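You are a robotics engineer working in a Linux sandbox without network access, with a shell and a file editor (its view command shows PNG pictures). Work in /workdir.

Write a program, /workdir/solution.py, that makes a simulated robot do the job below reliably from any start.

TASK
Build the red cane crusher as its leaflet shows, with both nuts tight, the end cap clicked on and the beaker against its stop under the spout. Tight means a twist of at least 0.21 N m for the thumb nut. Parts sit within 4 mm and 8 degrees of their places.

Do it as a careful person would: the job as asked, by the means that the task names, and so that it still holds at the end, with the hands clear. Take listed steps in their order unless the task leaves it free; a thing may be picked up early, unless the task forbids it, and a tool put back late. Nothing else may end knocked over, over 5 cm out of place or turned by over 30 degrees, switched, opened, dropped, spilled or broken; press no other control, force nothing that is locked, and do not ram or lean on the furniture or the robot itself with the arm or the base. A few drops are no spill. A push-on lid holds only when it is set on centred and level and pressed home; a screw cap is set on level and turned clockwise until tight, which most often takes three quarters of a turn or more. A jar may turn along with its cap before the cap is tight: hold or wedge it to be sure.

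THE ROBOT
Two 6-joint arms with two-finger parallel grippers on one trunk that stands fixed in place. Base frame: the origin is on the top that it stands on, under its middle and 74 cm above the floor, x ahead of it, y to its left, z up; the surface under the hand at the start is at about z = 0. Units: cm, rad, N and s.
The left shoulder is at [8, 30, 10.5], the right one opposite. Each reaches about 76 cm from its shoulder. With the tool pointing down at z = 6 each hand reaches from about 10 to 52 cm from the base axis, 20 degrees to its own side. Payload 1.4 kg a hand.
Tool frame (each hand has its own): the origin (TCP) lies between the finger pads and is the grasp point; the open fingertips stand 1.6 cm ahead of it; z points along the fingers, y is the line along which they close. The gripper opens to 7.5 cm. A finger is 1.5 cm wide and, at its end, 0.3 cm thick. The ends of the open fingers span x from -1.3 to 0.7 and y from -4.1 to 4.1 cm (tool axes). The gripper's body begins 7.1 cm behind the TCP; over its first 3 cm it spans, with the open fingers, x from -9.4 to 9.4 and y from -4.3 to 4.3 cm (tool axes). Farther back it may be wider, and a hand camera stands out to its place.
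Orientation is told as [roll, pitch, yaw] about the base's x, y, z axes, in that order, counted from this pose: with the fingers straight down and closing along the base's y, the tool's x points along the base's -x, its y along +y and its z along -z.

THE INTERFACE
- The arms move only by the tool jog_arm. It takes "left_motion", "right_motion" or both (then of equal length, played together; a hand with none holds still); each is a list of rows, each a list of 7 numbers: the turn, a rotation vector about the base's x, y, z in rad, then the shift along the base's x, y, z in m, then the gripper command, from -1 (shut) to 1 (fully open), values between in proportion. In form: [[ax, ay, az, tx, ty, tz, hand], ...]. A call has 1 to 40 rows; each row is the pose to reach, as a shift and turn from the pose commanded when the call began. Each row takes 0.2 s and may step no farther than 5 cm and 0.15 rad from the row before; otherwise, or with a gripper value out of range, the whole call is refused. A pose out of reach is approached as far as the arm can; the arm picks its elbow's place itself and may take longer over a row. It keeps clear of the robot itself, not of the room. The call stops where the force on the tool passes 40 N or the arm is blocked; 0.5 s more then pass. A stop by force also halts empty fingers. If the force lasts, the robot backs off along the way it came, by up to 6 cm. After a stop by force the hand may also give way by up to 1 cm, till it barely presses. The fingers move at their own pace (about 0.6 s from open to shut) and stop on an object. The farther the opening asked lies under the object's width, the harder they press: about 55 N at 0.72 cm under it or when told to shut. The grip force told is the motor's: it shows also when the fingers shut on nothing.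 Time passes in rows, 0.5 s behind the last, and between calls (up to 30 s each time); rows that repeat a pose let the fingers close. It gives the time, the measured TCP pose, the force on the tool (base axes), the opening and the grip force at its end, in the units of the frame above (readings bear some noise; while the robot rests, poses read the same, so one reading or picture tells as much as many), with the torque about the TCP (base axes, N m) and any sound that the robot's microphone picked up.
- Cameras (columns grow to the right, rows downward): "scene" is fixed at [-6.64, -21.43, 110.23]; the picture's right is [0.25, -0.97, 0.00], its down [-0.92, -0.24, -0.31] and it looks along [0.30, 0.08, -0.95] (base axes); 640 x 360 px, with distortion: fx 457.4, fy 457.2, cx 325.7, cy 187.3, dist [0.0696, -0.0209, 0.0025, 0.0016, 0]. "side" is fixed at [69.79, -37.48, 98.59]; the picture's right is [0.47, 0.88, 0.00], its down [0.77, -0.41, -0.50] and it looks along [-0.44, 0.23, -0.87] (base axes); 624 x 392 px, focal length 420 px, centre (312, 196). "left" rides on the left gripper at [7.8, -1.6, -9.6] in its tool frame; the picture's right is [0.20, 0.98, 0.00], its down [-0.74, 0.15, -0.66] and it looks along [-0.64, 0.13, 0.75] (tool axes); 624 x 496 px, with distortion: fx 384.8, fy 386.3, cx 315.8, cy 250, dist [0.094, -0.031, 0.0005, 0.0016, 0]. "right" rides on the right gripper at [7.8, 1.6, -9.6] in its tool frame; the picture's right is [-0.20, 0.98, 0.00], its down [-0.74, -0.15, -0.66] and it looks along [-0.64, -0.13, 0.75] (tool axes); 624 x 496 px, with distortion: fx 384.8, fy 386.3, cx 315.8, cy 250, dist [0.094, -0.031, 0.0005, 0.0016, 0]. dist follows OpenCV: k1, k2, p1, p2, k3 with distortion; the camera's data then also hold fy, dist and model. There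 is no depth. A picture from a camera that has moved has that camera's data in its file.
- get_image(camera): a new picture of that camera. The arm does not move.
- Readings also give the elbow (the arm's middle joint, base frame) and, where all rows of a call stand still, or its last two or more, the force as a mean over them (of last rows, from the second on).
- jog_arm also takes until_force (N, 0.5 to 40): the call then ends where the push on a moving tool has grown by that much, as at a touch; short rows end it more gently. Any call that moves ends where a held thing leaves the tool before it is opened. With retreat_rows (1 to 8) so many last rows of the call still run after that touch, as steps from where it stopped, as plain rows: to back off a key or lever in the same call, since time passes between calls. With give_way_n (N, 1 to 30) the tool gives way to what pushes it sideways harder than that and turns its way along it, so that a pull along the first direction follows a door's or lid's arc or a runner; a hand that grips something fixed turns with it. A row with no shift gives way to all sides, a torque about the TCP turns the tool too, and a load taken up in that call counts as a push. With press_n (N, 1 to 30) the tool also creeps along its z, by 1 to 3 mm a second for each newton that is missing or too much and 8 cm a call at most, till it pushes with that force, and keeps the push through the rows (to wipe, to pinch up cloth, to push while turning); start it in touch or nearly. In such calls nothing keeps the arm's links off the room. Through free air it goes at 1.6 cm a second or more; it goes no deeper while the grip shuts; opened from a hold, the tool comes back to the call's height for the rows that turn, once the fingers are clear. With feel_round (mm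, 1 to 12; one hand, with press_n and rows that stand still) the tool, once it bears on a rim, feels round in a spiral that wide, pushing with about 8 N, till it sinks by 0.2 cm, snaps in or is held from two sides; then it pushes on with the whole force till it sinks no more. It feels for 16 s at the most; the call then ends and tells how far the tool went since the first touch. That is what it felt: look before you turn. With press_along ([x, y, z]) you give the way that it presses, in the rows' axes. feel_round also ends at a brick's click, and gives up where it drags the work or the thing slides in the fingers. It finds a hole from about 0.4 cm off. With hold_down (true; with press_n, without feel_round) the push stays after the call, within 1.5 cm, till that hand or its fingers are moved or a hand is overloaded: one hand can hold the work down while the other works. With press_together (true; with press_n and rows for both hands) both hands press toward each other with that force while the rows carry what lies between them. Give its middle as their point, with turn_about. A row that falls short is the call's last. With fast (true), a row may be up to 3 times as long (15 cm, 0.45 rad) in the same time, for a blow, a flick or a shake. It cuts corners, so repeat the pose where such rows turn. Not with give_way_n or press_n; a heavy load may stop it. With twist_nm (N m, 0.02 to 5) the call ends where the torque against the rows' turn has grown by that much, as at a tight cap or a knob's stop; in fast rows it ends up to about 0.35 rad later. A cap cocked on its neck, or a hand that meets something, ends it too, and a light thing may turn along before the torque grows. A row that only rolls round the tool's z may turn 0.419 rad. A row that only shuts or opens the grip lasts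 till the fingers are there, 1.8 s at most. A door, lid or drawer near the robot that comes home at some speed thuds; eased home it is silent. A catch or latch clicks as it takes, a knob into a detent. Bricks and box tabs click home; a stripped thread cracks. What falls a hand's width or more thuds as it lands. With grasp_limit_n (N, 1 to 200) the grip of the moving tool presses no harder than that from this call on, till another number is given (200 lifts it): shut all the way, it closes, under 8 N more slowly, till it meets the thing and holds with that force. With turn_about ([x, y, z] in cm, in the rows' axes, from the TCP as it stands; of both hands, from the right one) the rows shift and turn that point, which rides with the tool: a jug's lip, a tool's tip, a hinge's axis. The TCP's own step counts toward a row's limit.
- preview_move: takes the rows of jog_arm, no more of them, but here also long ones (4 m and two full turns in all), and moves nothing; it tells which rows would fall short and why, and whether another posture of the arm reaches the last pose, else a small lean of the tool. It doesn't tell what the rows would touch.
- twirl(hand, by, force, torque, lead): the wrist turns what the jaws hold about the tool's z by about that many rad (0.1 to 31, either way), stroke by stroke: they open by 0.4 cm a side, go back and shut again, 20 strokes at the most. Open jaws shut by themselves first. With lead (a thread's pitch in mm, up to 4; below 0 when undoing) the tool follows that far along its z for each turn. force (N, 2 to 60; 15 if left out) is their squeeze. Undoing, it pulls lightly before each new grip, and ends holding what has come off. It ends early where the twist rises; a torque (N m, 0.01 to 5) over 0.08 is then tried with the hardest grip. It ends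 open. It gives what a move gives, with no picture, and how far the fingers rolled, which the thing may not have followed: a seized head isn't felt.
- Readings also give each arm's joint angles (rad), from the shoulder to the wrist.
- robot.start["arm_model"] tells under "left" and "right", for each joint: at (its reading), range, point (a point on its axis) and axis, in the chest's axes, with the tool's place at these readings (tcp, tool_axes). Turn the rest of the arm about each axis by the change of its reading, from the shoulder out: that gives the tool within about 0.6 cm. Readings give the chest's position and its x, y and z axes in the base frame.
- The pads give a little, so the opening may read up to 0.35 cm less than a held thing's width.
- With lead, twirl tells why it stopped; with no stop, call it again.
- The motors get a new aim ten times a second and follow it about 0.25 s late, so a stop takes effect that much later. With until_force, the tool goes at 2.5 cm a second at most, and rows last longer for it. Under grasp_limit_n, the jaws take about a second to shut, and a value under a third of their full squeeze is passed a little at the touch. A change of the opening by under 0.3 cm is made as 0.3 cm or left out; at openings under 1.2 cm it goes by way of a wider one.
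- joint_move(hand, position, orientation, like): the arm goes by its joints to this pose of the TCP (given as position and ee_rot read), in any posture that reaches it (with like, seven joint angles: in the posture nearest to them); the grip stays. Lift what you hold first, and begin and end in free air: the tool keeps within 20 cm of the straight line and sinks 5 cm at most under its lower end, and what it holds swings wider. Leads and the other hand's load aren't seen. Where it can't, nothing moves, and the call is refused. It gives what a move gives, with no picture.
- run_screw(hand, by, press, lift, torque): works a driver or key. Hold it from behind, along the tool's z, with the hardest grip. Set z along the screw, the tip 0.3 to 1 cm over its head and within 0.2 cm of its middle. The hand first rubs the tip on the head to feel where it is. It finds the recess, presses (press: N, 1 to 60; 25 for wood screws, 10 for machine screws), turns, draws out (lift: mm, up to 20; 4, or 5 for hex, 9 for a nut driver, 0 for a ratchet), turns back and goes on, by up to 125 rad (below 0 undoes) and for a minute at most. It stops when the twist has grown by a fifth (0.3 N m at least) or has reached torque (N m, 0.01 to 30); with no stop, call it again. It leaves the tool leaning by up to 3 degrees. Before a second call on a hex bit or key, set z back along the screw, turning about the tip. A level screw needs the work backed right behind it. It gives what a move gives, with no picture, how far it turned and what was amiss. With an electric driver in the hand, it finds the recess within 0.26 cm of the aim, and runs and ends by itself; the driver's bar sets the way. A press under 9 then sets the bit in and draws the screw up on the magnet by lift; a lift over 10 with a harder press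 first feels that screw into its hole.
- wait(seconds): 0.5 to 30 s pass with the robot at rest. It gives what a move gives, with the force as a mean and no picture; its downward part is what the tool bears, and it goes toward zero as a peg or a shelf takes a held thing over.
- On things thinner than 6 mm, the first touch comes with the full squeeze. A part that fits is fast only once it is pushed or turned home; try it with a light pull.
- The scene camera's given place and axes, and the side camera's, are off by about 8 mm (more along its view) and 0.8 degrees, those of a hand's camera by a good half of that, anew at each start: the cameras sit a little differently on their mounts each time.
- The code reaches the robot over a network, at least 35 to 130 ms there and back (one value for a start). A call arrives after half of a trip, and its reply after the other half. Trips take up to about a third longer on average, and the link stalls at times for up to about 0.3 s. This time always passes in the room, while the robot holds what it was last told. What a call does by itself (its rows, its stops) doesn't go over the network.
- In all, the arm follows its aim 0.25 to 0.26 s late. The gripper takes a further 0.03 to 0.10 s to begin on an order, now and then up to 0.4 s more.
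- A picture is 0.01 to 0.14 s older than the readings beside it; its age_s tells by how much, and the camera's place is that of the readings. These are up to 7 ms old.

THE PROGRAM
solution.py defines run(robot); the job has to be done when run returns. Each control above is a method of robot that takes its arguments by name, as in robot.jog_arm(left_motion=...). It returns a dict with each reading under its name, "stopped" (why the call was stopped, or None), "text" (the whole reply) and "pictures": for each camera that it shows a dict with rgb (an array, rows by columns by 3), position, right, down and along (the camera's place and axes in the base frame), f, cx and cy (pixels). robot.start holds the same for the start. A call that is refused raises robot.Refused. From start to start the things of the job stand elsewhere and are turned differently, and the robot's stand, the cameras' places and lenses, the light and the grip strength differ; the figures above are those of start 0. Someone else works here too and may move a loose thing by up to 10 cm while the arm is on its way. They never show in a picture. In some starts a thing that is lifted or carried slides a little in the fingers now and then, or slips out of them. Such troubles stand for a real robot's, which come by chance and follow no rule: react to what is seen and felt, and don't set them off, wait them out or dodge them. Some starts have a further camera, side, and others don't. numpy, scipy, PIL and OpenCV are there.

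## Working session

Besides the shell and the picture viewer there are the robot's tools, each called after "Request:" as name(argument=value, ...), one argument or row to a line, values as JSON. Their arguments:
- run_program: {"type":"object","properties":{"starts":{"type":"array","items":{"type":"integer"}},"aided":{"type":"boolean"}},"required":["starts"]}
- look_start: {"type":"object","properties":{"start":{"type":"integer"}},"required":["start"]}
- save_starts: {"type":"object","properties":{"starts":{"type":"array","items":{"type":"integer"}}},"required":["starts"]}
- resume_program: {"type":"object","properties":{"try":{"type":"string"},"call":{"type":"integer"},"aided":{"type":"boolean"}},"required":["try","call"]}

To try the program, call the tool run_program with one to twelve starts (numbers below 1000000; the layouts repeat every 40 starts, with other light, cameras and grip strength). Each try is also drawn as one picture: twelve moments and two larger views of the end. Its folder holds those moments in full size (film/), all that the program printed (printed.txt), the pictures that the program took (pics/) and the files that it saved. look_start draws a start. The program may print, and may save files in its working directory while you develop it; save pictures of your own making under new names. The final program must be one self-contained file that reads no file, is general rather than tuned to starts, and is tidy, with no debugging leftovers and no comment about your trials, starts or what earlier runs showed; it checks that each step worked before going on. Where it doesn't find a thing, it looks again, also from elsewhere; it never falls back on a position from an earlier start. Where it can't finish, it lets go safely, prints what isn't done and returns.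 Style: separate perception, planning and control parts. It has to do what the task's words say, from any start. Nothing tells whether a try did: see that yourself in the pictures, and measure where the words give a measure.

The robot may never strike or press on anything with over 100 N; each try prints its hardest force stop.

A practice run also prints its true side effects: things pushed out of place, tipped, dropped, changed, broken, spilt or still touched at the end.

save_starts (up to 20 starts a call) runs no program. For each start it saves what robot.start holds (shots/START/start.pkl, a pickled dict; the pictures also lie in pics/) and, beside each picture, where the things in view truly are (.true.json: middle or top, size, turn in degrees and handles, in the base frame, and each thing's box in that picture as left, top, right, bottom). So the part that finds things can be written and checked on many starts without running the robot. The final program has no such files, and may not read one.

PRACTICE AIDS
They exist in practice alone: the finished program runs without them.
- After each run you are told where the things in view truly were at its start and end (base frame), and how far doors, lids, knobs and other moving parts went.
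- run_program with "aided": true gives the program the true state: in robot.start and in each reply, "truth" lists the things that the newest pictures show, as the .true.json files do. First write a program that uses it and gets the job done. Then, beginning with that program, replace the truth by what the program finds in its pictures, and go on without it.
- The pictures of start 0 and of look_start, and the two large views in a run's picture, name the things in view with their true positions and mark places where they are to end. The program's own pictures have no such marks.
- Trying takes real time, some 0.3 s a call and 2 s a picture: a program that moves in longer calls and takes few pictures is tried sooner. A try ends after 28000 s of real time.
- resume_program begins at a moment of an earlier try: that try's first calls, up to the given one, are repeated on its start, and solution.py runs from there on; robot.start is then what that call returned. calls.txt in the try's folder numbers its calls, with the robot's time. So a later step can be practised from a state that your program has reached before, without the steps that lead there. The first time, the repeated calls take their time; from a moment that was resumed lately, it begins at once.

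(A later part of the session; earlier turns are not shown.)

```bash
cd /workdir; python3 - <<'E'
s=open('src/c_shape.py').read()
a=s.index('@dataclass(eq=False)\nclass Kind:');b=s.index('    def __post_init__(self):')
s=s[:a]+'''@dataclass(eq=False)
class Grip:
    """The fingers close across `width` about a point of a part, which then lies about `depth` ahead of the TCP. Where
    `below` is given, the fingertips reach just so far past that point, down the part's axis."""
    point: tuple
    width: float
    depth: float = 1.0
    below: float = None
    effort: float = 0.0
    turns: int = 24


@dataclass(eq=False)
class Kind:
    """A kind of part, with its z along its axis. `tints` are the colours that it shows, `rests` the tilts about its x
    in which it lies, and `fold` tells how often it repeats about its axis (0 if it is round). `puts` holds the tilts in
    which it may be let go on the table, each with the tilt that it then takes."""
    name: str
    shape: Shape
    tints: tuple = ()
    rests: tuple = (0,)
    fold: int = 0
    grips: tuple = ()
    puts: tuple = ((0, 0),)
    mass: float = 0.02

'''+s[b:]
a=s.index('BUSH = Kind("bush"');b=s.index('TILE = block')
s=s[:a]+'''BUSH = Kind("bush", Shape([tube(0.87, 0, 1.1, 0.63), tube(1.25, 1.1, 1.55, 0.63, smooth=True),
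                           tube(1.25, 1.1, 1.7, 0.78)], [tube(0.87, 0, 1.1), tube(1.25, 1.1, 1.7)]),
            ("brass",), (0, 180, 71, 90), 0, [Grip((0, 0, 1.4), 2.5, below=0.68)], ((0, 0), (71, 71), (103, 71)))
SHORT_ROLL = Kind("short roll", _roll_shape(11.3), ("grey", "black", "busy"), (0, 90), 0,
                  [Grip((0, 0, 5.0), 4.28, 0.0), Grip((0, 0, 6.4), 4.28, 0.4), Grip((0, 0, 9.6), 1.18, 0.4, effort=0.3)],
                  ((90, 90),), 0.6)
LONG_ROLL = Kind("long roll", _roll_shape(14.4), SHORT_ROLL.tints, (0, 90), 0,
                 SHORT_ROLL.grips + [Grip((0, 0, 12.0), 1.18, 0.4, effort=0.4)], ((90, 90),), 0.6)
SLEEVE = Kind("sleeve", Shape([tube(0.94, 0, 8.3, 0.55)]), ("black",), (0, 90), 0,
              [Grip((0, 0, 6.6), 1.88, 0.4), Grip((0, 0, 4.2), 1.88)], ((0, 0), (90, 90)), 0.1)
PLATE = Kind("top plate", _plate_shape(), ("red",), (0,), 1, [Grip((0, 0, 0.4), 6.0, below=0.65, turns=2)], mass=0.4)
NUT = Kind("thumb nut", Shape([tube(0.87, 0, 0.5, 0.5), tube(1.47, 0.5, 1.5, 0.42)]), ("brass",), (0, 90, 55, 180), 0,
           [Grip((0, 0, 1.0), 2.9, below=0.65)], ((0, 0), (20, 0), (90, 90), (103, 90)), 0.05)
GEAR = Kind("gear", _gear_shape(), ("black",), (0, 180, 24, 150), 12, [Grip((0, 0, 1.6), 2.4, below=0.5)],
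            ((0, 0), (30, 0), (90, 90)), 0.1)
CRANK = Kind("crank", _crank_shape(), ("grey",), (0, 80, -80), 1,
             [Grip((0, 0, 1.3), 2.6, below=0.9), Grip((8.8, 0, 4.2), 2.2, effort=6.0)], mass=0.15)
CAP = Kind("end cap", Shape([tube(1.2, 0, 1.25)], [tube(1.2, 0, 1.6)], rings=[(0, 0, 0, 0.66, -1)]), ("black",),
           (0, 180, 90), 0, [Grip((0, 0, 0.75), 2.4, below=0.5)], ((0, 0), (20, 0), (90, 90), (103, 90)))
BEAKER = Kind("beaker", Shape([tube(2.52, 0, 0.2, smooth=True), tube(2.52, 0, 4.8, 2.37)], [tube(2.52, 0, 4.8)],
                              pitch=0.25), ("grey",), (0, 25, 90), 0, [Grip((0, 0, 3.4), 5.04, 0.4)],
              ((0, 0), (20, 0), (90, 90)), 0.05)
'''+s[b:]
a=s.index('COUNTS = {')
s=s[:a]+'''

@dataclass(eq=False)
class Seat:
    """A part's place in the base's frame. It goes down by `travel` to get there, the last `drop` of it on its own."""
    kind: Kind
    place: tuple
    travel: float
    drop: float = 0.0


TOPS = (19.6, 19.6, 22.7)
SEATS = ([Seat(BUSH, (*at, 8.1), 1.1, 0.45) for at in SOCKETS[::-1]]
         + [Seat(kind, (*at, 8.3), 1.5) for kind, at in zip((LONG_ROLL, SHORT_ROLL, SHORT_ROLL), SOCKETS[::-1])]
         + [Seat(SLEEVE, (*at, TRAY_FLOOR), STUD_TOP - TRAY_FLOOR) for at in STUDS]
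         + [Seat(PLATE, (0, 3.2, 16.3), TOPS[2] - 16.3)]
         + [Seat(BUSH, (*at, 16.0), top - 16.0, 0.45) for at, top in zip(SOCKETS[::-1], TOPS[::-1])]
         + [Seat(NUT, (*at, 17.1), STUD_TOP - 17.1) for at in STUDS]
         + [Seat(GEAR, (*at, 17.7), top - 17.7) for at, top in zip(SOCKETS[::-1], TOPS[::-1])]
         + [Seat(CRANK, (*SOCKETS[2], 19.7), 3.0), Seat(CAP, (*SOCKETS[2], 21.7), 1.0),
            Seat(BEAKER, (0, -5.65, BASE_TOP), 0.8)])
COUNTS = {seat.kind: sum(other.kind is seat.kind for other in SEATS) for seat in SEATS}
'''
open('src/c_shape.py','w').write(s)

s=open('src/h_path.py').read()
s=s.replace('''    def __init__(self, arm, riding, solids, other_arm, terrain=None, floor=0.0):
        self.arm, self.riding, self.other_arm, self.terrain, self.floor = arm, riding, other_arm, terrain, floor
''','''    def __init__(self, arm, riding, solids, other_arm=(np.full((1, 3), 999.0), np.ones(1)), floor=0.0):
        self.arm, self.riding, self.other_arm, self.floor = arm, riding, other_arm, floor
''')
s=s.replace('''        if self.terrain is not None:
            gap = np.minimum(gap, (self.terrain.distance(points) - radii).min(1))
''','')
s=s.replace("gap = np.full(len(q), -1.0)","gap = np.full(len(q), -9.0)").replace("gap, -1.0)","gap, -9.0)")
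s=s.replace('''    def path(self, start, goal, rng):''','''    def way_out(self, q, wanted, rng):
        """Postures that lead from a tight place to one with a `wanted` gap, in short moves that come no nearer."""
        way, gap = [q], self.clearance(q)[0]
        while gap < wanted and len(way) < 5:
            tool = self.arm.tool(way[-1])
            plain = unit([Z, Z - tool[:3, 2], -tool[:3, 2]])
            shifts = unit(np.r_[plain, plain, plain[rng.integers(3, size=54)] + rng.normal(0, 0.7, (54, 3))])
            shifts *= np.r_[[2.0] * 3, [4.5] * 3, rng.uniform(1, 5, 54)][:, None]
            turns = rng.normal(0, 0.07, (60, 3)) * (np.arange(60) >= 25)[:, None]
            ends = self.arm.joints_for(nudged(tool, np.c_[turns, shifts]))
            ends = ends[self.arm.room(ends) > 0.02]
            along = way[-1] + (ends - way[-1]) * np.array([0.1, 0.3, 0.5, 0.75, 1])[:, None, None]
            gaps = self.clearance(along.reshape(-1, 6), wanted + 0.3).reshape(5, -1)
            merit = gaps.mean(0) + gaps[-1] - travel_between(ends, way[-1])
            usable = np.flatnonzero((gaps.min(0) > gap - 0.03) & (gaps[-1] > gap + 0.1))
            if not len(usable):
                break
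            best = usable[merit[usable].argmax()]
            way, gap = way + [ends[best]], gaps[-1, best]
        return way

    def path(self, start, goal, rng):''')
s=s.replace("        return way\n\n\n\ndef travel_between","        return way\n\n\ndef travel_between")
open('src/h_path.py','w').write(s)
E
cat > src/h_plan.py <<'E'
LEANS = np.arange(-180, 180, 7.5) * DEG
SLOPE = 0.04
LEG_EFFORT = 3.0


@functools.cache
def holds_for(kind, grip):
    """The tool's poses in a part's frame for a grip, by lean and by turn about its axis, and which of them keep the
    rest of the hand off the part."""
    down = np.c_[np.sin(LEANS), 0 * LEANS, np.cos(LEANS)]
    contact = np.tile([np.interp(grip.depth, (0, 1), (-0.3, 0.15)), 0, grip.depth], (len(LEANS), 1))
    if grip.below:
        lowest = (([[0.75, 0, FINGER_TIP], [-0.35, 0, FINGER_TIP]] - contact[0]) @ down.T).max(0)
        contact += down * ((lowest - grip.below) * (down[:, 2] > 0.2))[:, None]
    leaning = pose(axes=rot_about(Y, -LEANS) @ TOOL_DOWN) @ pose(-contact)
    holds = pose(grip.point) @ spin(np.arange(grip.turns) * 2 * np.pi / grip.turns) @ leaning[:, None]
    balls = np.r_[hand_balls("left", grip.width + 0.1), hand_balls("right", grip.width + 0.1)]
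    points = carry(holds if kind.fold == 1 else holds[:, :1], balls[:, :3])
    gaps = np.min([solid.distance(points) for solid in kind.shape.rough], 0) - balls[:, 3]
    return holds, np.broadcast_to((gaps > np.where(balls[:, 2] < -6.6, 0.2, 0.0)).all(-1), holds.shape[:2])


def levelled(kind, at):
    """A round part's pose, turned about its axis so that its y is level."""
    return at if kind.fold == 1 else at @ spin(np.arctan2(at[2, 1], at[2, 0]))


def posture_efforts(space, tools, rises):
    """How awkward it is to take tool poses, and those so much above them; infinite where it cannot be done."""
    q = np.array([space.arm.joints_for(shifted(tools, rise * Z)) for rise in rises])
    room = space.arm.room(q).min(0)
    gaps = np.where(room > 0.04, 1.5, -9.0)
    for postures in q:
        gaps[gaps > 0] = np.minimum(gaps[gaps > 0], space.clearance(postures[gaps > 0], 1.5, SLOPE))
    stretch = norm((tools[:, :3, 3] - space.arm.foot()[:3, 3])[:, :2]) / 60
    with np.errstate(divide="ignore"):
        efforts = 0.08 / np.maximum(room, 0) + 0.7 * np.exp(-gaps / 0.4) + 0.6 * (1 + tools[:, 2, 2]) + 0.5 * stretch ** 2
    return np.where(gaps > 0, efforts, np.inf)


@dataclass
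class Leg:
    """One move of a part by one hand: into its seat, or to the pose `rest` on the table."""
    hand: str
    grip: Grip
    hold: np.ndarray
    rest: np.ndarray = None


class Handling:
    """Plans how a part gets to its seat: by which hand and grip, and where it is set down and gripped anew."""

    def __init__(self, arms, scene, part):
        self.scene, self.part, self.kind = scene, part, part.kind
        self.solids = scene.solids([part])
        self.spaces = {(hand, grip): Space(arms[hand], hand_balls(hand, min(grip.width + 0.7, FULL_OPENING)), self.solids)
                       for hand in HANDS for grip in self.kind.grips}

    def efforts(self, at, rises):
        """For each hand and grip, the effort of each hold on the part in a pose."""
        found = {}
        for (hand, grip), space in self.spaces.items():
            holds, possible = holds_for(self.kind, grip)
            tools = at @ holds
            ends = carry(tools, [[9, 0, -10.7], [-9.4, 0, -7]])[..., 2]
            possible = possible & (ends.min(-1) > 1) & (tools[..., 2, 2] < 0.2) & (np.abs(tools[..., 2, 1]) < 0.5)
            lever = carry(at, self.kind.shape.middle) - carry(at, grip.point)
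            strain = self.kind.mass * np.abs(np.cross(lever, Z) @ tools[possible][:, :3, 1].T)
            found[hand, grip] = np.full(possible.shape, np.inf)
            found[hand, grip][possible] = posture_efforts(space, tools[possible], rises) + grip.effort / 2 + strain
        return found

    def _merged(self, efforts):
        """Efforts in one row; a round part's holds that differ only by their turn count as one."""
        return np.concatenate([each.ravel() if self.kind.fold == 1 else each.min(1) for each in efforts.values()])

    def first_leg(self, seat):
        start = levelled(self.kind, self.part.frame.world())
        taking = self.efforts(start, (0, 2.5))
        rises = seat.drop, (seat.drop + seat.travel) / 2, seat.travel + 0.8
        onward = np.min([self._merged(self.efforts(at, rises)) for at in seat_poses(self.scene, seat)], 0)
        take, rests, via = self._merged(taking), [None], np.zeros(len(onward), int)
        if np.isinf(take).all() or np.isinf(onward).all():
            raise Trouble(f"no hand can take the {self.kind.name} " + ("there" if np.isinf(onward).all() else "up"))
        if (take + onward).min() > (take.min() + onward.min()) + LEG_EFFORT + 1.5:
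            rests, puts, takes = zip(*self._rests())
            rests, puts, takes = [None, *rests], np.array(puts), np.array(takes)
            for _ in range(3):
                by_rest = puts + (takes + onward).min(1, keepdims=True) + LEG_EFFORT
                via = np.where(by_rest.min(0) < onward, by_rest.argmin(0) + 1, via)
                onward = np.minimum(onward, by_rest.min(0))
        best = int(np.argmin(take + onward))
        if np.isinf(take[best] + onward[best]):
            raise Trouble(f"no way to bring the {self.kind.name} to its seat")
        log("plan", self.kind.name, round(take[best], 1), round(onward[best], 1))
        rest = rests[via[best]]
        for (hand, grip), efforts in taking.items():
            if best < (efforts.size if self.kind.fold == 1 else len(efforts)):
                index = np.unravel_index(best, efforts.shape) if self.kind.fold == 1 else (best, efforts[best].argmin())
                return Leg(hand, grip, inverse(self.part.frame.world()) @ start @ holds_for(self.kind, grip)[0][index], rest)
            best -= efforts.size if self.kind.fold == 1 else len(efforts)

    def _rests(self):
        """Poses in which the part may be let go on the table, with the efforts to do that and to take it up again."""
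        for spot in free_spots(self.scene, self.solids, self.kind.shape.size):
            for angle, (tilt, then) in itertools.product(np.arange(8) * np.pi / 4, self.kind.puts):
                if tilt or not angle or self.kind.fold == 1:
                    let_go, lying = (self.kind.resting(rot_about(Z, angle) @ rot_about(Y, t * DEG), spot, spot[2] + 0.05)
                                     for t in (tilt, then))
                    put = self._merged(self.efforts(let_go, (0.1,)))
                    take = put if tilt == then else self._merged(self.efforts(lying, (0.1,)))
                    yield let_go, put + 0.3 + 0.5 * (tilt != then) + 0.3 * (then != 0), take + 0.3


def seat_poses(scene, seat):
    """The poses in which a part may go into its seat, a round one's turn left aside."""
    at = scene.base.frame.world() @ pose(seat.place)
    return [at, at @ spin(np.pi) @ pose((0, 0, 0))][:1]


def free_spots(scene, solids, size, count=4):
    """Level places on the table with room for a part and a hand round it, well apart from each other."""
    y = scene.base.frame.at[1, 3]
    points = Chart((14, y - 50), (46, y + 52), 2.0).points(5.0).reshape(-1, 3)
    tall = [solid for solid in solids + TRUNK if solid.at[2, 3] + norm(solid.half * np.abs(solid.at[2, :3])) > 1.3]
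    room = np.min([solid.distance(points * [1, 1, 0] + (0, 0, z)) for solid in tall for z in (1.5, 7)], 0) - size
    near = np.array([norm(points[:, :2] - (6, 30 * side)) for side in (1, -1)])
    merit = np.minimum(room, 9) - 0.25 * np.abs(near - 36).min(0) - 0.1 * np.maximum(near.max(0) - 50, 0)
    spots = []
    for k in np.argsort(-merit):
        if len(spots) < count and room[k] > 1.5 and all(norm(points[k, :2] - spot[:2]) > 13 for spot in spots):
            levels = scene.levels(points[k], size + 0.7)
            if len(levels) == 1:
                spots.append(np.r_[points[k, :2], levels])
    return spots


E
sed -i 's/^import itertools/import functools\nimport itertools/' src/a_geom.py
cat > tmp/p1.py <<'E'
exec(open('/workdir/dev/lib.py').read())
# seat feasibility over all 40 base poses
arms=models()
for s in map(int,sys.argv[1:]):
    c,y=tbase(s);b=pose((*c,0))@spin(y*DEG)
    S=Scene(Part(BASE,Frame(b,None)),{});S.stands=[(STAND,Frame(pose((48,c[1]+9,0)),None))]
    out=[];t=time.process_time()
    for seat in SEATS:
        p=Part(seat.kind,Frame(b@pose(seat.place),None));H=Handling(arms,S,p)
        E=H.efforts(p.frame.at,(seat.drop,(seat.drop+seat.travel)/2,seat.travel+.8));o=''
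        for h in HANDS:
            e=np.min([v.min(1) for (hh,g),v in E.items() if hh==h and g.effort<3],0);ok=LEANS[np.isfinite(e)]/DEG
            o+=h[0]+('%d:%d'%(ok.min(),ok.max()) if len(ok) else '-')
        out.append(seat.kind.name[:2]+' '+o);S.parts.append(p)
    print(s,'%.0fs'%(time.process_time()-t),'|'.join(out[k] for k in(0,3,4,5,6,7,8,9,12,13,14,17,18,19)))
E
sleep 200; cat tmp/o1 tmp/o2; python3 tmp/p1.py 0 1 2 3 12 16 22
```

```text
3 39s [] missing ['thumb nut'] ['gear/24', 'crank/76']
8 55s ['spacer sleeve@[33.5, -42.7, 5.4]/0: 5.9,1', 'gear@[21.5, -22.3, 1.8]/21: 15.4,1'] missing ['sleeve', 'crank'] ['gear/131']
12 49s ['top plate@[35.5, -6.6, 2.6]/0: 99.0,0'] missing ['top plate', 'gear'] ['gear/23']
15 58s ['brass bush@[45.2, 8.6, 1.0]/71: 23.8,0', 'long roll@[49.6, 24.6, 2.1]/90: 99.0,0', 'gear@[27.6, -38.4, 2.2]/0: 10.2,1'] missing ['bush', 'long roll', 'gear', 'crank', 'end cap'] []
16 55s ['brass bush@[35.4, 27.3, 1.2]/90: 6.0,1', 'short roll@[32.2, -3.3, 3.1]/98: 12.0,89'] missing ['bush', 'short roll', 'thumb nut', 'crank'] []
19 50s ['spacer sleeve@[29.0, -49.1, 5.4]/0: 5.7,1'] missing ['sleeve'] ['gear/27', 'gear/26']
21 68s ['brass bush@[18.7, 41.5, 0.9]/180: 23.2,0', 'brass bush@[13.3, 29.1, 0.9]/180: 12.1,0', 'brass bush@[49.1, 27.4, 1.0]/172: 8.3,1'] missing ['bush'] ['gear/22']
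23 54s ['long roll@[7.1, 57.3, 2.2]/90: 99.0,0', 'short roll@[48.5, 36.8, 2.1]/90: 32.3,1'] missing ['long roll'] ['end cap/179']
30 45s ['short roll@[43.0, 45.5, 6.9]/0: 34.7,89'] missing ['thumb nut'] ['gear/20', 'gear/28']
34 51s [] missing ['thumb nut'] []
0 2s bu l-52:82r-45:75|lo l-67:97r-59:90|sh l-67:90r-59:90|sh l-67:90r-67:90|sl l-45:75r-67:82|sl l-67:90r-45:90|to l29:67r-37:67|bu l-45:90r-45:90|th l-45:75r-52:82|th l-52:97r-45:90|ge l-45:75r-45:75|cr l29:52r-45:82|en l-67:97r-59:90|be l-52:59r-45:-22
1 2s bu l-37:82r-45:75|lo l-67:97r-67:97|sh l14:97r-67:97|sh l14:97r-67:90|sl l-37:97r-67:82|sl l-67:97r-67:67|to l-r29:67|bu l29:90r29:82|th l-45:90r-52:90|th l-52:97r-52:75|ge l-45:75r-45:75|cr l-52:67r-45:82|en l-59:97r-67:97|be l-r-52:59
2 2s bu l-14:75r45:75|lo l-67:97r52:97|sh l-67:97r-59:97|sh l-67:97r59:97|sl l-67:90r-|sl l-67:97r-67:97|to l-r59:67|bu l29:82r59:82|th l-52:97r67:90|th l-52:90r-52:97|ge l-37:75r59:75|cr l-45:75r-|en l-59:97r59:97|be l-52:59r45:59
3 2s bu l-45:75r-45:75|lo l-67:97r-67:97|sh l-67:97r-67:97|sh l-67:97r-67:97|sl l-67:90r-67:67|sl l-67:75r-67:97|to l37:67r37:67|bu l29:82r37:82|th l-52:97r-52:90|th l-52:90r-52:97|ge l29:75r-45:75|cr l29:90r29:52|en l-59:97r-45:97|be l-52:59r-52:59
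12 1s bu l-45:75r45:75|lo l-67:75r52:97|sh l-67:67r45:97|sh l-67:59r59:97|sl l29:67r-|sl l29:82r-67:97|to l-r59:67|bu l29:67r67:82|th l-52:67r75:75|th l-52:75r-52:97|ge l29:75r67:75|cr l-r-|en l-59:75r67:97|be l-r-
16 1s bu l29:75r-45:75|lo l-67:97r-67:97|sh l45:97r-67:90|sh l-67:97r-67:90|sl l-67:97r-67:90|sl l-r-67:82|to l52:67r-|bu l52:82r29:82|th l-52:97r-52:90|th l59:75r-52:90|ge l52:75r-37:75|cr l52:90r37:45|en l52:97r-59:97|be l-45:59r-52:59
22 1s bu l-37:52r45:82|lo l22:52r52:97|sh l-59:59r67:97|sh l-59:67r45:97|sl l29:45r-67:97|sl l29:45r-|to l-r59:67|bu l37:37r59:90|th l22:59r45:97|th l22:59r-|ge l37:45r59:75|cr l-r59:97|en l37:45r59:97|be l-37:-22r-
```

```bash
cd /workdir; tail -1 tmp/o1; tail -1 tmp/o2; cat > tmp/p1.py <<'E'
exec(open('/workdir/dev/lib.py').read())
arms=models()
for s in map(int,sys.argv[1:]):
    c,y=tbase(s);b=pose((*c,0))@spin(y*DEG)
    S=Scene(Part(BASE,Frame(b,None)),{});S.stands=[(STAND,Frame(pose((48,c[1]+9,0)),None))]
    out=[]
    for k,seat in enumerate(SEATS):
        p=Part(seat.kind,Frame(b@pose(seat.place),None));H=Handling(arms,S,p)
        E=H.efforts(p.frame.at,(seat.drop,(seat.drop+seat.travel)/2,seat.travel+.8))
        e=min(v.min() for v in E.values())
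        if e>2.2: out.append('%d %s %.1f'%(k,seat.kind.name,e))
        S.parts.append(p)
    if out: print(s,c,y,out)
E
python3 tmp/p1.py $(seq 0 19) > tmp/o3 & python3 tmp/p1.py $(seq 20 39) >tmp/o4; wait; cat tmp/o3 tmp/o4
```

```text
16 55s ['brass bush@[35.4, 27.3, 1.2]/90: 6.0,1', 'short roll@[32.2, -3.3, 3.1]/98: 12.0,89'] missing ['bush', 'short roll', 'thumb nut', 'crank'] []
34 51s [] missing ['thumb nut'] []
12 [22.5, 28.5] -93.0 ['17 crank 3.6', '19 beaker inf']
14 [32.8, 3.4] 88.0 ['19 beaker inf']
```

```bash
cd /workdir
cat > src/j_hands.py <<'E'
PARK = np.array([-1.1, -0.3, 1.25, 1.4, 1.57, 0.0])
FREE = 2.3


class Hands:
    """Moves the hands among the things on the table, and takes and lets go of parts."""

    def __init__(self, robot):
        self.drive, self.rng = Driver(robot), np.random.default_rng(0)
        self.arms, self.scene, self.held = self.drive.arms, None, {}

    def in_tool(self, hand):
        """The held part's pose in the tool frame."""
        return self.arms[hand].mount() @ self.held[hand].frame.at

    def riding(self, hand, *openings):
        balls = [hand_balls(hand, opening) for opening in openings or [self.drive.opening(hand)]]
        if hand in self.held:
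            own = self.held[hand].kind.balls
            balls.append(np.c_[carry(self.in_tool(hand), own[:, :3]), own[:, 3]])
        return np.concatenate(balls)

    def balls(self, hand, q=None):
        return self.arms[hand].balls(self.drive.joints(hand) if q is None else q, self.riding(hand))

    def space(self, hand, *openings, without=()):
        return Space(self.arms[hand], self.riding(hand, *openings), self.scene.solids(without), self.balls(OTHER[hand]))

    def make_room(self, hand, postures):
        """Parks the other arm if it stands near any of the postures."""
        near = Space(self.arms[hand], self.riding(hand), [], self.balls(OTHER[hand]), floor=-99)
        alone = Space(self.arms[hand], self.riding(hand), [], floor=-99)
        if np.any(near.clearance(postures, 3.0) < alone.clearance(postures, 3.0) - 0.01):
            self.go(OTHER[hand], PARK, tidy=False)

    def go(self, hand, goal, opening=None, tidy=True):
        """Takes an arm to a posture, clear of everything; the fingers change their opening in free air."""
        drive, start = self.drive, self.drive.joints(hand)
        if tidy:
            self.make_room(hand, start + (goal - start) * np.linspace(0.2, 1, 9)[:, None])
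        openings = [drive.opening(hand)] + [opening] * (opening is not None)
        space, wide = self.space(hand), self.space(hand, *openings)
        if wide.line_is_free(start, goal, np.clip(wide.clearance([start, goal]).min() - 0.05, 0.8, FREE)):
            drive.follow(hand, [start, goal], opening=opening)
            return
        out = space.way_out(start, 1.0, self.rng)
        out += wide.way_out(out[-1], FREE, self.rng)[1:]
        into = wide.way_out(goal, FREE, self.rng)[::-1]
        try:
            between = wide.path(out[-1], into[0], self.rng)
        except Trouble:
            if not tidy or travel_between(drive.joints(OTHER[hand]), PARK) < 0.1:
                raise
            self.go(OTHER[hand], PARK, tidy=False)
            between = self.space(hand, *openings).path(out[-1], into[0], self.rng)
        drive.follow(hand, out, 7.0)
        drive.follow(hand, between, 14.0 if drive.load[hand] > 0.3 else 20.0, opening)
        drive.follow(hand, into, 7.0)

    def approach(self, hand, part, grip, grasp):
        """The opening, and the step back from a grasp, with which the fingers best get round a part."""
        arm, best = self.arms[hand], (-np.inf,)
        up = unit(Z - grasp[:3, 1] * grasp[2, 1])
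        backs = [rot_about(grasp[:3, 1], turn) @ unit(share * up - (1 - share) * grasp[:3, 2]) * length
                 for share, turn in ((0, 0), (0.5, 0), (1, 0), (0, 0.5), (0, -0.5)) for length in (5.0, 3.5, 2.5)]
        steps = np.array([0, 0.15, 0.3, 0.5, 0.75, 1])[:, None, None] * backs
        q = arm.joints_for(shifted(grasp, steps)).reshape(-1, 6)
        for more in (2.0, 1.3, 0.7):
            opening = min(grip.width + more, FULL_OPENING)
            space = Space(arm, hand_balls(hand, opening), self.scene.solids())
            gaps = space.clearance(q, 1.5, SLOPE).reshape(6, -1)
            merits = 3 * np.minimum(gaps.min(0), 0.6) + np.minimum(gaps, 0.9).mean(0) + gaps[-1] + 0.1 * norm(backs)
            merits += 0.1 * more - 0.01 * np.arange(len(backs))
            if merits.max() > best[0]:
                best = merits.max(), gaps[:, merits.argmax()].min(), opening, backs[merits.argmax()]
        if best[1] < -0.15:
            raise Trouble(f"no room for the fingers round the {part.kind.name}")
        return best[2:]

    def close_on(self, hand, part, grip):
        """Shuts the fingers on a part, which from then on rides with the hand's camera."""
        drive, kind = self.drive, part.kind
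        drive.fingers(hand, grip.width - (0.3 if kind is BEAKER else 1.0))
        log("closed", kind.name, round(drive.opening(hand) - grip.width, 2), drive.readings[f"{hand}_grip_force"])
        if not -0.45 < drive.opening(hand) - grip.width < 0.2:
            drive.fingers(hand, min(grip.width + 1.0, FULL_OPENING))
            raise Trouble(f"the fingers did not get the {kind.name}")
        held = inverse(drive.tool(hand)) @ part.frame.world()
        point, axis = carry(held, grip.point), held[:3, 2]
        held = shifted(turn_about(point, rot_onto(axis, unit(axis * [1, 0, 1]))) @ held, -point[1] * Y)
        mount = self.arms[hand].mount()
        turn = np.kron(np.eye(2), mount[:3, :3])
        cov = doubt(np.array([0.7, 2, 0.7]) * DEG, (0.12, 0.1, 0.12))
        cov[:3, :3] += np.outer(axis, axis) * (4 * DEG) ** 2 * (kind.fold > 0)
        part.frame = Frame(inverse(mount) @ held, turn.T @ cov @ turn, Frame(drive.tool(hand) @ mount, None))
        self.scene.parts.remove(part)
        self.held[hand], self.width = part, drive.opening(hand)

    def let_go(self, hand, more=0.7):
        """Opens the fingers a little; the part stays where it is."""
        part, at = self.held[hand], self.drive.tool(hand) @ self.in_tool(hand)
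        self.drive.fingers(hand, min(self.drive.opening(hand) + 0.1 + more, FULL_OPENING))
        del self.held[hand]
        self.drive.load[hand] = 0.0
        part.frame = Frame(at, doubt(3 * DEG, 0.2))
        self.scene.parts.append(part)


E
python3 - <<'E'
s=open('/workdir/src/i_drive.py').read()
s=s.replace('''    def follow(self, hand, way, speed=20.0, **options):
        """Goes along postures in free air at about `speed` cm a second, slowing down at each of them."""
        postures = []
''','''    def fingers(self, hand, opening):
        self.play(hand, [self.aimed(hand)] * 3, opening)

    def follow(self, hand, way, speed=20.0, opening=None):
        """Goes along postures in free air at about `speed` cm a second, slowing down at each of them."""
        if len(way) < 2:
            return
        postures = []
''')
s=s.replace("stopped = self.play(hand, postures + [way[-1]], **options)","stopped = self.play(hand, postures + [way[-1]], opening)")
s=s.replace('''        if np.abs(self.aim[hand] - self.read(hand)).max() > 1.1 * DEG:
            self.aim[hand] = self.read(hand)
''','')
open('/workdir/src/i_drive.py','w').write(s)
E
cat > dev/devrun.py <<'E'
import sys,pickle,time,os,importlib.util,traceback,glob
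def load():
    spec=importlib.util.spec_from_file_location('crusher',BUILD);m=importlib.util.module_from_spec(spec);sys.modules['crusher']=m;spec.loader.exec_module(m);return m
LOG=open('log.txt','w')
def devlog(*a):
    print(*[np.round(x,2) if isinstance(x,(np.ndarray,float)) else x for x in a],file=LOG,flush=True)
class Spy:
    """counts calls, keeps the metadata of pictures"""
    def __init__(s,r): s.r=r;s.start=r.start;s.Refused=r.Refused;s.n=0;s.last=r.start;s.meta=[];s.drive=None;s.rec=[];s.truth=r.start.get('truth')
    def __getattr__(s,k):
        f=getattr(s.r,k)
        def call(**a):
            r=f(**a);s.n+=1
            if k=='get_image':
                c=a['camera'];s.truth=r.get('truth');s.meta.append(dict(n=s.n,cam=c,lens={x:y for x,y in r['pictures'][c].items() if x!='rgb'},last={x:y for x,y in s.last.items() if x not in('pictures','truth','text','arm_model')},truth=r.get('truth')))
                pickle.dump(s.meta,open('meta.pkl','wb'))
            else:
                s.last=r
                odd=[(x,r[x]) for x in r if not x.startswith(('left_','right_','time_s','text','pictures','truth','chest')) and r[x] and 'joints allow' not in x]
                if odd: devlog('  !',s.n,k,odd)
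            return r
        return call
def which_start(robot):
    p=np.r_[robot.start['left_position'],robot.start['right_position']]
    T=pickle.load(open('/workdir/tmp/startpos.pkl','rb'));return min(T,key=lambda s:norm(T[s]-p))
def unpack_scene(d):
    K={k.name:k for k in COUNTS};S=Scene(Part(BASE,Frame(d['base'],None)),d['wood'])
    S.boards=[(BOARDS[k],Frame(a,None)) for k,a in d['boards']];S.stands=[(STAND,Frame(a,None)) for a in d['stands']];S.clutter=[Solid(*c) for c in d['clutter']]
    S.parts=[Part(K[n],Frame(a,doubt(3*DEG,.2))) for n,a in d['parts']];return S
def dev_setup(robot,H):
    s=which_start(robot);d=pickle.load(open(f'/workdir/tmp/scene{s}.pkl','rb'))
    for h in HANDS:
        t=H.drive.tool(h);az=-SIDE[h]*H.drive.joints(h)[0]
        H.drive.play(h,H.drive.line(h,nudged(t,np.r_[-0.45*heading(az+np.pi/2),-2,0,13]),step=2))
    for h in HANDS: H.arms[h].values=d['values'][h].copy()
    H.scene=unpack_scene(d);devlog('start',s,os.getcwd());return s
E
cat > tmp/mkscene.py <<'E'
exec(open('/workdir/tmp/t9.py').read().split("if __name__")[0])
pos={}
for s in range(40):
    d=pickle.load(open(f'/workdir/shots/{s}/start.pkl','rb'));pos[s]=np.r_[d['left_position'],d['right_position']]
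pickle.dump(pos,open('/workdir/tmp/startpos.pkl','wb'))
for s in (3,8,12,15,16,18,19,21,23,30,34,37):
    l,r,v,b=pickle.load(open(f'/workdir/tmp/A012_start{s}.pkl','rb'));S=loadS(s);G=gauge(s,b);parts=pickle.load(open(f'/workdir/tmp/D{s}.pkl','rb'));K={k.name:k for k in COUNTS}
    for t in truth(s):
        if t['name'] in TN:
            k=TN[t['name']];c=carry(G,t['centre'])
            if all(norm(carry(a,K[n].shape.middle)-c)>1.8 for n,a in parts):
                R=rot_about(Z,(t['yaw']-90*(t['tilt']>5))*DEG+yaw_of(G))@rot_about(Y,t['tilt']*DEG);parts.append((k.name,pose(c-R@k.shape.middle,R)));print(s,'patched',k.name,t['tilt'])
    pickle.dump(dict(values={'left':l,'right':r},base=b,wood=S.wood,boards=[(1 if len(sh.fine)>1 else -1,f.at) for sh,f in S.boards],stands=[f.at for _,f in S.stands],clutter=[(c.at,c.half,c.round) for c in S.clutter],parts=parts),open(f'/workdir/tmp/scene{s}.pkl','wb'))
E
tail -1 tmp/o1; tail -1 tmp/o2; python3 tmp/mkscene.py | tr '\n' ';'
cat > mk.sh <<'E'
#!/bin/bash
# mk.sh FILE : dev build; solution.py loads the concatenated sources as module M and runs FILE
cd /workdir; mkdir -p build; B=/workdir/build/b$(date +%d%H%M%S).py; cat src/*.py > $B
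(echo "import os;os.environ['OMP_NUM_THREADS']='1';os.environ['OPENBLAS_NUM_THREADS']='1'"; echo "BUILD='$B'"; cat dev/devrun.py; echo "M=load();M.log=devlog;globals().update({k:v for k,v in vars(M).items() if not k.startswith('__')});cv2.setNumThreads(1);np.set_printoptions(precision=2,suppress=True,linewidth=200)"; cat $1) > solution.py
python3 -m py_compile solution.py $B
E
cat > tmp/p2.py <<'E'
exec(open('/workdir/dev/lib.py').read());exec(open('/workdir/dev/devrun.py').read().replace("open('log.txt','w')","sys.stdout"))
for s in map(int,sys.argv[1:]):
    d=pickle.load(open(f'/workdir/tmp/scene{s}.pkl','rb'));S=unpack_scene(d);arms=models()
    for h in HANDS: arms[h].values=d['values'][h]
    out=[];t0=time.process_time()
    for seat in SEATS:
        C=sorted([p for p in S.parts if p.kind is seat.kind and not p.fitted],key=lambda p:-p.frame.at[2,2])
        if not C: out.append(seat.kind.name[:3]+'?');S.parts.append(Part(seat.kind,Frame(S.base.frame.at@pose(seat.place),None),True));continue
        p=C[0];o='%s/%.0f'%(p.kind.name[:3],np.arccos(p.frame.at[2,2])/DEG)
        for k in range(4):
            try: leg=Handling(arms,S,p).first_leg(seat)
            except Trouble as e: o+=' !'+str(e)[-12:];break
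            o+=' %s%.0f'%(leg.hand[0],np.arctan2(-leg.hold[2,0],-leg.hold[2,2])/DEG)
            if leg.rest is None: break
            tl=np.arccos(np.clip(leg.rest[2,2],-1,1))/DEG;then=[b for a,b in p.kind.puts if abs(a-tl)<1][0]
            p.frame.at=p.kind.resting(leg.rest[:3,:3]@rot_about(Y,(then-tl)*DEG),carry(leg.rest,p.kind.shape.middle),carry(leg.rest,p.kind.corners)[:,2].min())
        p.frame.at=S.base.frame.at@pose(seat.place);p.fitted=True;out.append(o)
    print(s,'%.0fs'%(time.process_time()-t0),' | '.join(out),flush=True)
E
python3 tmp/p2.py 3 8 12 15 16 18 > tmp/o3 2>&1 & python3 tmp/p2.py 19 21 23 30 34 37 >tmp/o4 2>&1; wait; echo; cat tmp/o3 tmp/o4
```

```text
18 53s ['brass bush@[44.5, -1.5, 1.1]/78: 18.1,0', 'short roll@[54.1, 22.8, 2.4]/90: 36.2,0'] missing ['bush', 'short roll', 'gear'] ['gear/22']
37 33s ['juice beaker@[28.0, 38.2, 3.2]/25: 1.2,3'] missing [] ['thumb nut/62']
8 patched sleeve 0;8 patched gear 21;12 patched top plate 0;15 patched bush 71;15 patched long roll 90;15 patched gear 0;16 patched bush 90;16 patched short roll 98;18 patched bush 78;18 patched short roll 90;19 patched sleeve 0;21 patched bush 180;21 patched bush 180;21 patched bush 172;23 patched short roll 90;30 patched short roll 0;
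3 4s bus/0 l15 | bus/1 r38 | bus/1 l15 | lon/90 l75 | sho/0 l38 | sho/0 l38 | sle/0 l60 | sle/0 r38 | top/0 r45 | bus/1 l30 | bus/3 ! the bush up | bus/69 ! the bush up | thu/1 l30 | thu? | gea/1 r45 | gea/1 r38 | gea/24 r45 | cra/76 ! to its seat | end/0 r38 | bea/0 l-30
8 4s bus/0 l22 | bus/1 l30 | bus/1 l22 | lon/0 l45 | sho/0 l38 | sho/91 !hort roll up | sle/0 r52 | sle/1 r38 | top/0 r-30 | bus/1 l38 | bus/1 l38 | bus/5 l38 | thu/1 l45 | thu/1 r30 | gea/1 r38 | gea/1 r30 | gea/21 r45 | cra? | end/1 r38 | bea/0 l38
Traceback (most recent call last):
  File "/workdir/tmp/p2.py", line 11, in <module>
    try: leg=Handling(arms,S,p).first_leg(seat)
             ~~~~~~~~~~~~~~~~~~~~~~~~~~~~^^^^^^
  File "/workdir/tmp/all.py", line 1625, in first_leg
    rests, puts, takes = zip(*self._rests())
    ^^^^^^^^^^^^^^^^^^
ValueError: not enough values to unpack (expected 3, got 0)
19 6s bus/0 l23 | bus/0 l30 | bus/0 l30 | lon/94 l75 | sho/0 r38 | sho/1 l38 | sle/0 r52 | sle/1 r38 | top/7 !top plate up | bus/1 l45 | bus/75 l105 l60 | bus/179 ! the bush up | thu/0 r30 | thu/1 r23 | gea/1 r38 | gea/26 r53 | gea/27 r38 | cra/1 r38 | end/1 r38 | bea/0 l38
21 4s bus/0 r23 | bus/0 r23 | bus/1 l23 | lon/1 l45 | sho/0 r38 | sho/0 l38 | sle/0 r30 | sle/0 r38 | top/0 r-30 | bus/172 ! the bush up | bus/180 ! the bush up | bus/180 ! the bush up | thu/0 r30 | thu/1 r-30 | gea/1 r38 | gea/1 r30 | gea/22 r-45 | cra/1 r38 | end/1 r38 | bea/1 l38
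Traceback (most recent call last):
  File "/workdir/tmp/p2.py", line 11, in <module>
    try: leg=Handling(arms,S,p).first_leg(seat)
             ~~~~~~~~~~~~~~~~~~~~~~~~~~~~^^^^^^
  File "/workdir/tmp/all.py", line 1625, in first_leg
    rests, puts, takes = zip(*self._rests())
    ^^^^^^^^^^^^^^^^^^
ValueError: not enough values to unpack (expected 3, got 0)
```

```bash
cd /workdir; python3 - <<'E'
s=open('src/c_shape.py').read()
s=s.replace('''`below` is given, the fingertips reach just so far past that point, down the part's axis."""''','''`past` is given, the fingertips reach just so far past that point along the part's axis, from its top and from its
    bottom."""''').replace("    below: float = None\n","    past: tuple = None\n")
s=s.replace("[Grip((0, 0, 1.4), 2.5, below=0.68)], ((0, 0), (71, 71), (103, 71)))","""
            [Grip((0, 0, 1.4), 2.5, past=(0.68, 0.18)), Grip((0, 0, 0.45), 1.74, past=(0.3, 0.5), effort=0.2)],
            ((0, 0), (71, 71), (103, 71)))""").replace("(0, 180, 71, 90), 0, \n","(0, 180, 71, 90), 0,\n")
s=s.replace("6.0, below=0.65,","6.0, past=(0.65, 0.65),").replace("2.9, below=0.65)","2.9, past=(0.65, 0.35))").replace("2.4, below=0.5)],\n            ((0, 0), (30","2.4, past=(0.5, 0.3))],\n            ((0, 0), (30").replace("2.6, below=0.9)","2.6, past=(0.9, 0.5))").replace("2.4, below=0.5)","2.4, past=(0.5, 0.55))")
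open('src/c_shape.py','w').write(s)
s=open('src/h_plan.py').read()
s=s.replace('''    if grip.below:
        lowest = (([[0.75, 0, FINGER_TIP], [-0.35, 0, FINGER_TIP]] - contact[0]) @ down.T).max(0)
        contact += down * ((lowest - grip.below) * (down[:, 2] > 0.2))[:, None]
''','''    if grip.past:
        ahead = down * np.sign(down[:, 2:]) * (np.abs(down[:, 2:]) > 0.2)
        farthest = (([[0.75, 0, FINGER_TIP], [-0.35, 0, FINGER_TIP]] - contact[0]) @ ahead.T).max(0)
        contact += ahead * (farthest - np.where(down[:, 2] > 0, *grip.past))[:, None]
''')
s=s.replace('''        for spot in free_spots(self.scene, self.solids, self.kind.shape.size):''','''        tall = standing(self.solids + TRUNK)
        for spot in free_spots(self.scene, tall, self.kind.shape.size if self.kind.fold == 1 else 2.5):''')
s=s.replace('''                    put = self._merged(self.efforts(let_go, (0.1,)))
''','''                    if min(solid.distance(carry(let_go, self.kind.corners)).min() for solid in tall) < 1.5:
                        continue
                    put = self._merged(self.efforts(let_go, (0.1,)))
''')
a=s.index('def free_spots');
s=s[:a]+'''def standing(solids):
    """The solids that stand out above the boards."""
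    return [solid for solid in solids if solid.at[2, 3] + solid.half @ np.abs(solid.at[2, :3]) > 1.5]


def free_spots(scene, tall, size, count=5):
    """Level places of a size on the table with room for a hand round them, well apart from each other."""
    y = scene.base.frame.at[1, 3]
    points = Chart((12, y - 50), (46, y + 52), 2.0).points(0.0).reshape(-1, 3)
    room = np.min([solid.distance(points + z * Z) for solid in tall for z in (1.5, 7)], 0)
    near = np.array([norm(points[:, :2] - (6, 30 * side)) for side in (1, -1)])
    merit = np.minimum(room, 11) - 0.25 * np.abs(near - 36).min(0) - 0.1 * np.maximum(near.max(0) - 50, 0)
    spots = []
    for k in np.argsort(-merit):
        if len(spots) < count and room[k] > 3.5 and all(norm(points[k, :2] - spot[:2]) > 11 for spot in spots):
            levels = scene.levels(points[k], size + 0.7)
            if len(levels) == 1:
                spots.append(np.r_[points[k, :2], levels])
    return spots


'''
open('src/h_plan.py','w').write(s)
s=open('src/f_find.py').read()
s=s.replace('''def best_views(''','''def grounded(scene, kind, at):
    """A part's pose, set on the level under it if it nearly stands there."""
    if abs(at[2, 2]) > np.cos(4.5 * DEG):
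        at = turn_about(carry(at, kind.shape.middle), rot_onto(at[:3, 2], np.sign(at[2, 2]) * Z)) @ at
    corners = carry(at, kind.corners)
    lowest = corners[corners[:, 2] < corners[:, 2].min() + 0.05].mean(0)
    gap = min((corners[:, 2].min() - level for level in scene.levels(lowest, 6.0 if kind is PLATE else 1.5)), key=abs)
    return shifted(at, -gap * Z) if abs(gap) < 0.5 else at


def best_views(''')
open('src/f_find.py','w').write(s)
s=open('dev/devrun.py').read()
s=s.replace("Frame(a,doubt(3*DEG,.2)))","Frame(grounded(S,K[n],a),doubt(3*DEG,.2)))")
open('dev/devrun.py','w').write(s)
E
sed -i "s/' | '.join(out)/' | '.join(o for o in out if '!' in o or len(o.split())>2 or o[4:5] in '6789' and len(o.split()[0])>5)/" tmp/p2.py
python3 tmp/p2.py 3 8 12 15 16 18 > tmp/o3 2>&1 & python3 tmp/p2.py 19 21 23 30 34 37 >tmp/o4 2>&1; wait; echo; cat tmp/o3 tmp/o4
```

```text
/workdir/tmp/p2.py:9: RuntimeWarning: invalid value encountered in arccos
  p=C[0];o='%s/%.0f'%(p.kind.name[:3],np.arccos(p.frame.at[2,2])/DEG)
3 5s lon/90 l-60 | bus/0 ! the bush up | bus/69 l82 | cra/76 ! to its seat
8 3s sho/91 !hort roll up
12 6s lon/89 !long roll up | top/0 ! to its seat | bus/180 l-135 l68 | bea/0 !beaker there
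Traceback (most recent call last):
  File "/workdir/tmp/p2.py", line 11, in <module>
    try: leg=Handling(arms,S,p).first_leg(seat)
             ~~~~~~~~~~~~~~~~~~~~~~~~~~~~^^^^^^
  File "/workdir/tmp/all.py", line 1639, in first_leg
    rests, puts, takes = zip(*self._rests())
    ^^^^^^^^^^^^^^^^^^
ValueError: not enough values to unpack (expected 3, got 0)
/workdir/tmp/p2.py:9: RuntimeWarning: invalid value encountered in arccos
  p=C[0];o='%s/%.0f'%(p.kind.name[:3],np.arccos(p.frame.at[2,2])/DEG)
19 7s lon/94 l75 | top/7 !top plate up | bus/75 r-38 | bus/180 l-135 l60
21 10s bus/172 l-142 l52 | bus/180 l-142 l52 | bus/180 ! the bush up
Traceback (most recent call last):
  File "/workdir/tmp/p2.py", line 11, in <module>
    try: leg=Handling(arms,S,p).first_leg(seat)
             ~~~~~~~~~~~~~~~~~~~~~~~~~~~~^^^^^^
  File "/workdir/tmp/all.py", line 1639, in first_leg
    rests, puts, takes = zip(*self._rests())
    ^^^^^^^^^^^^^^^^^^
ValueError: not enough values to unpack (expected 3, got 0)
```

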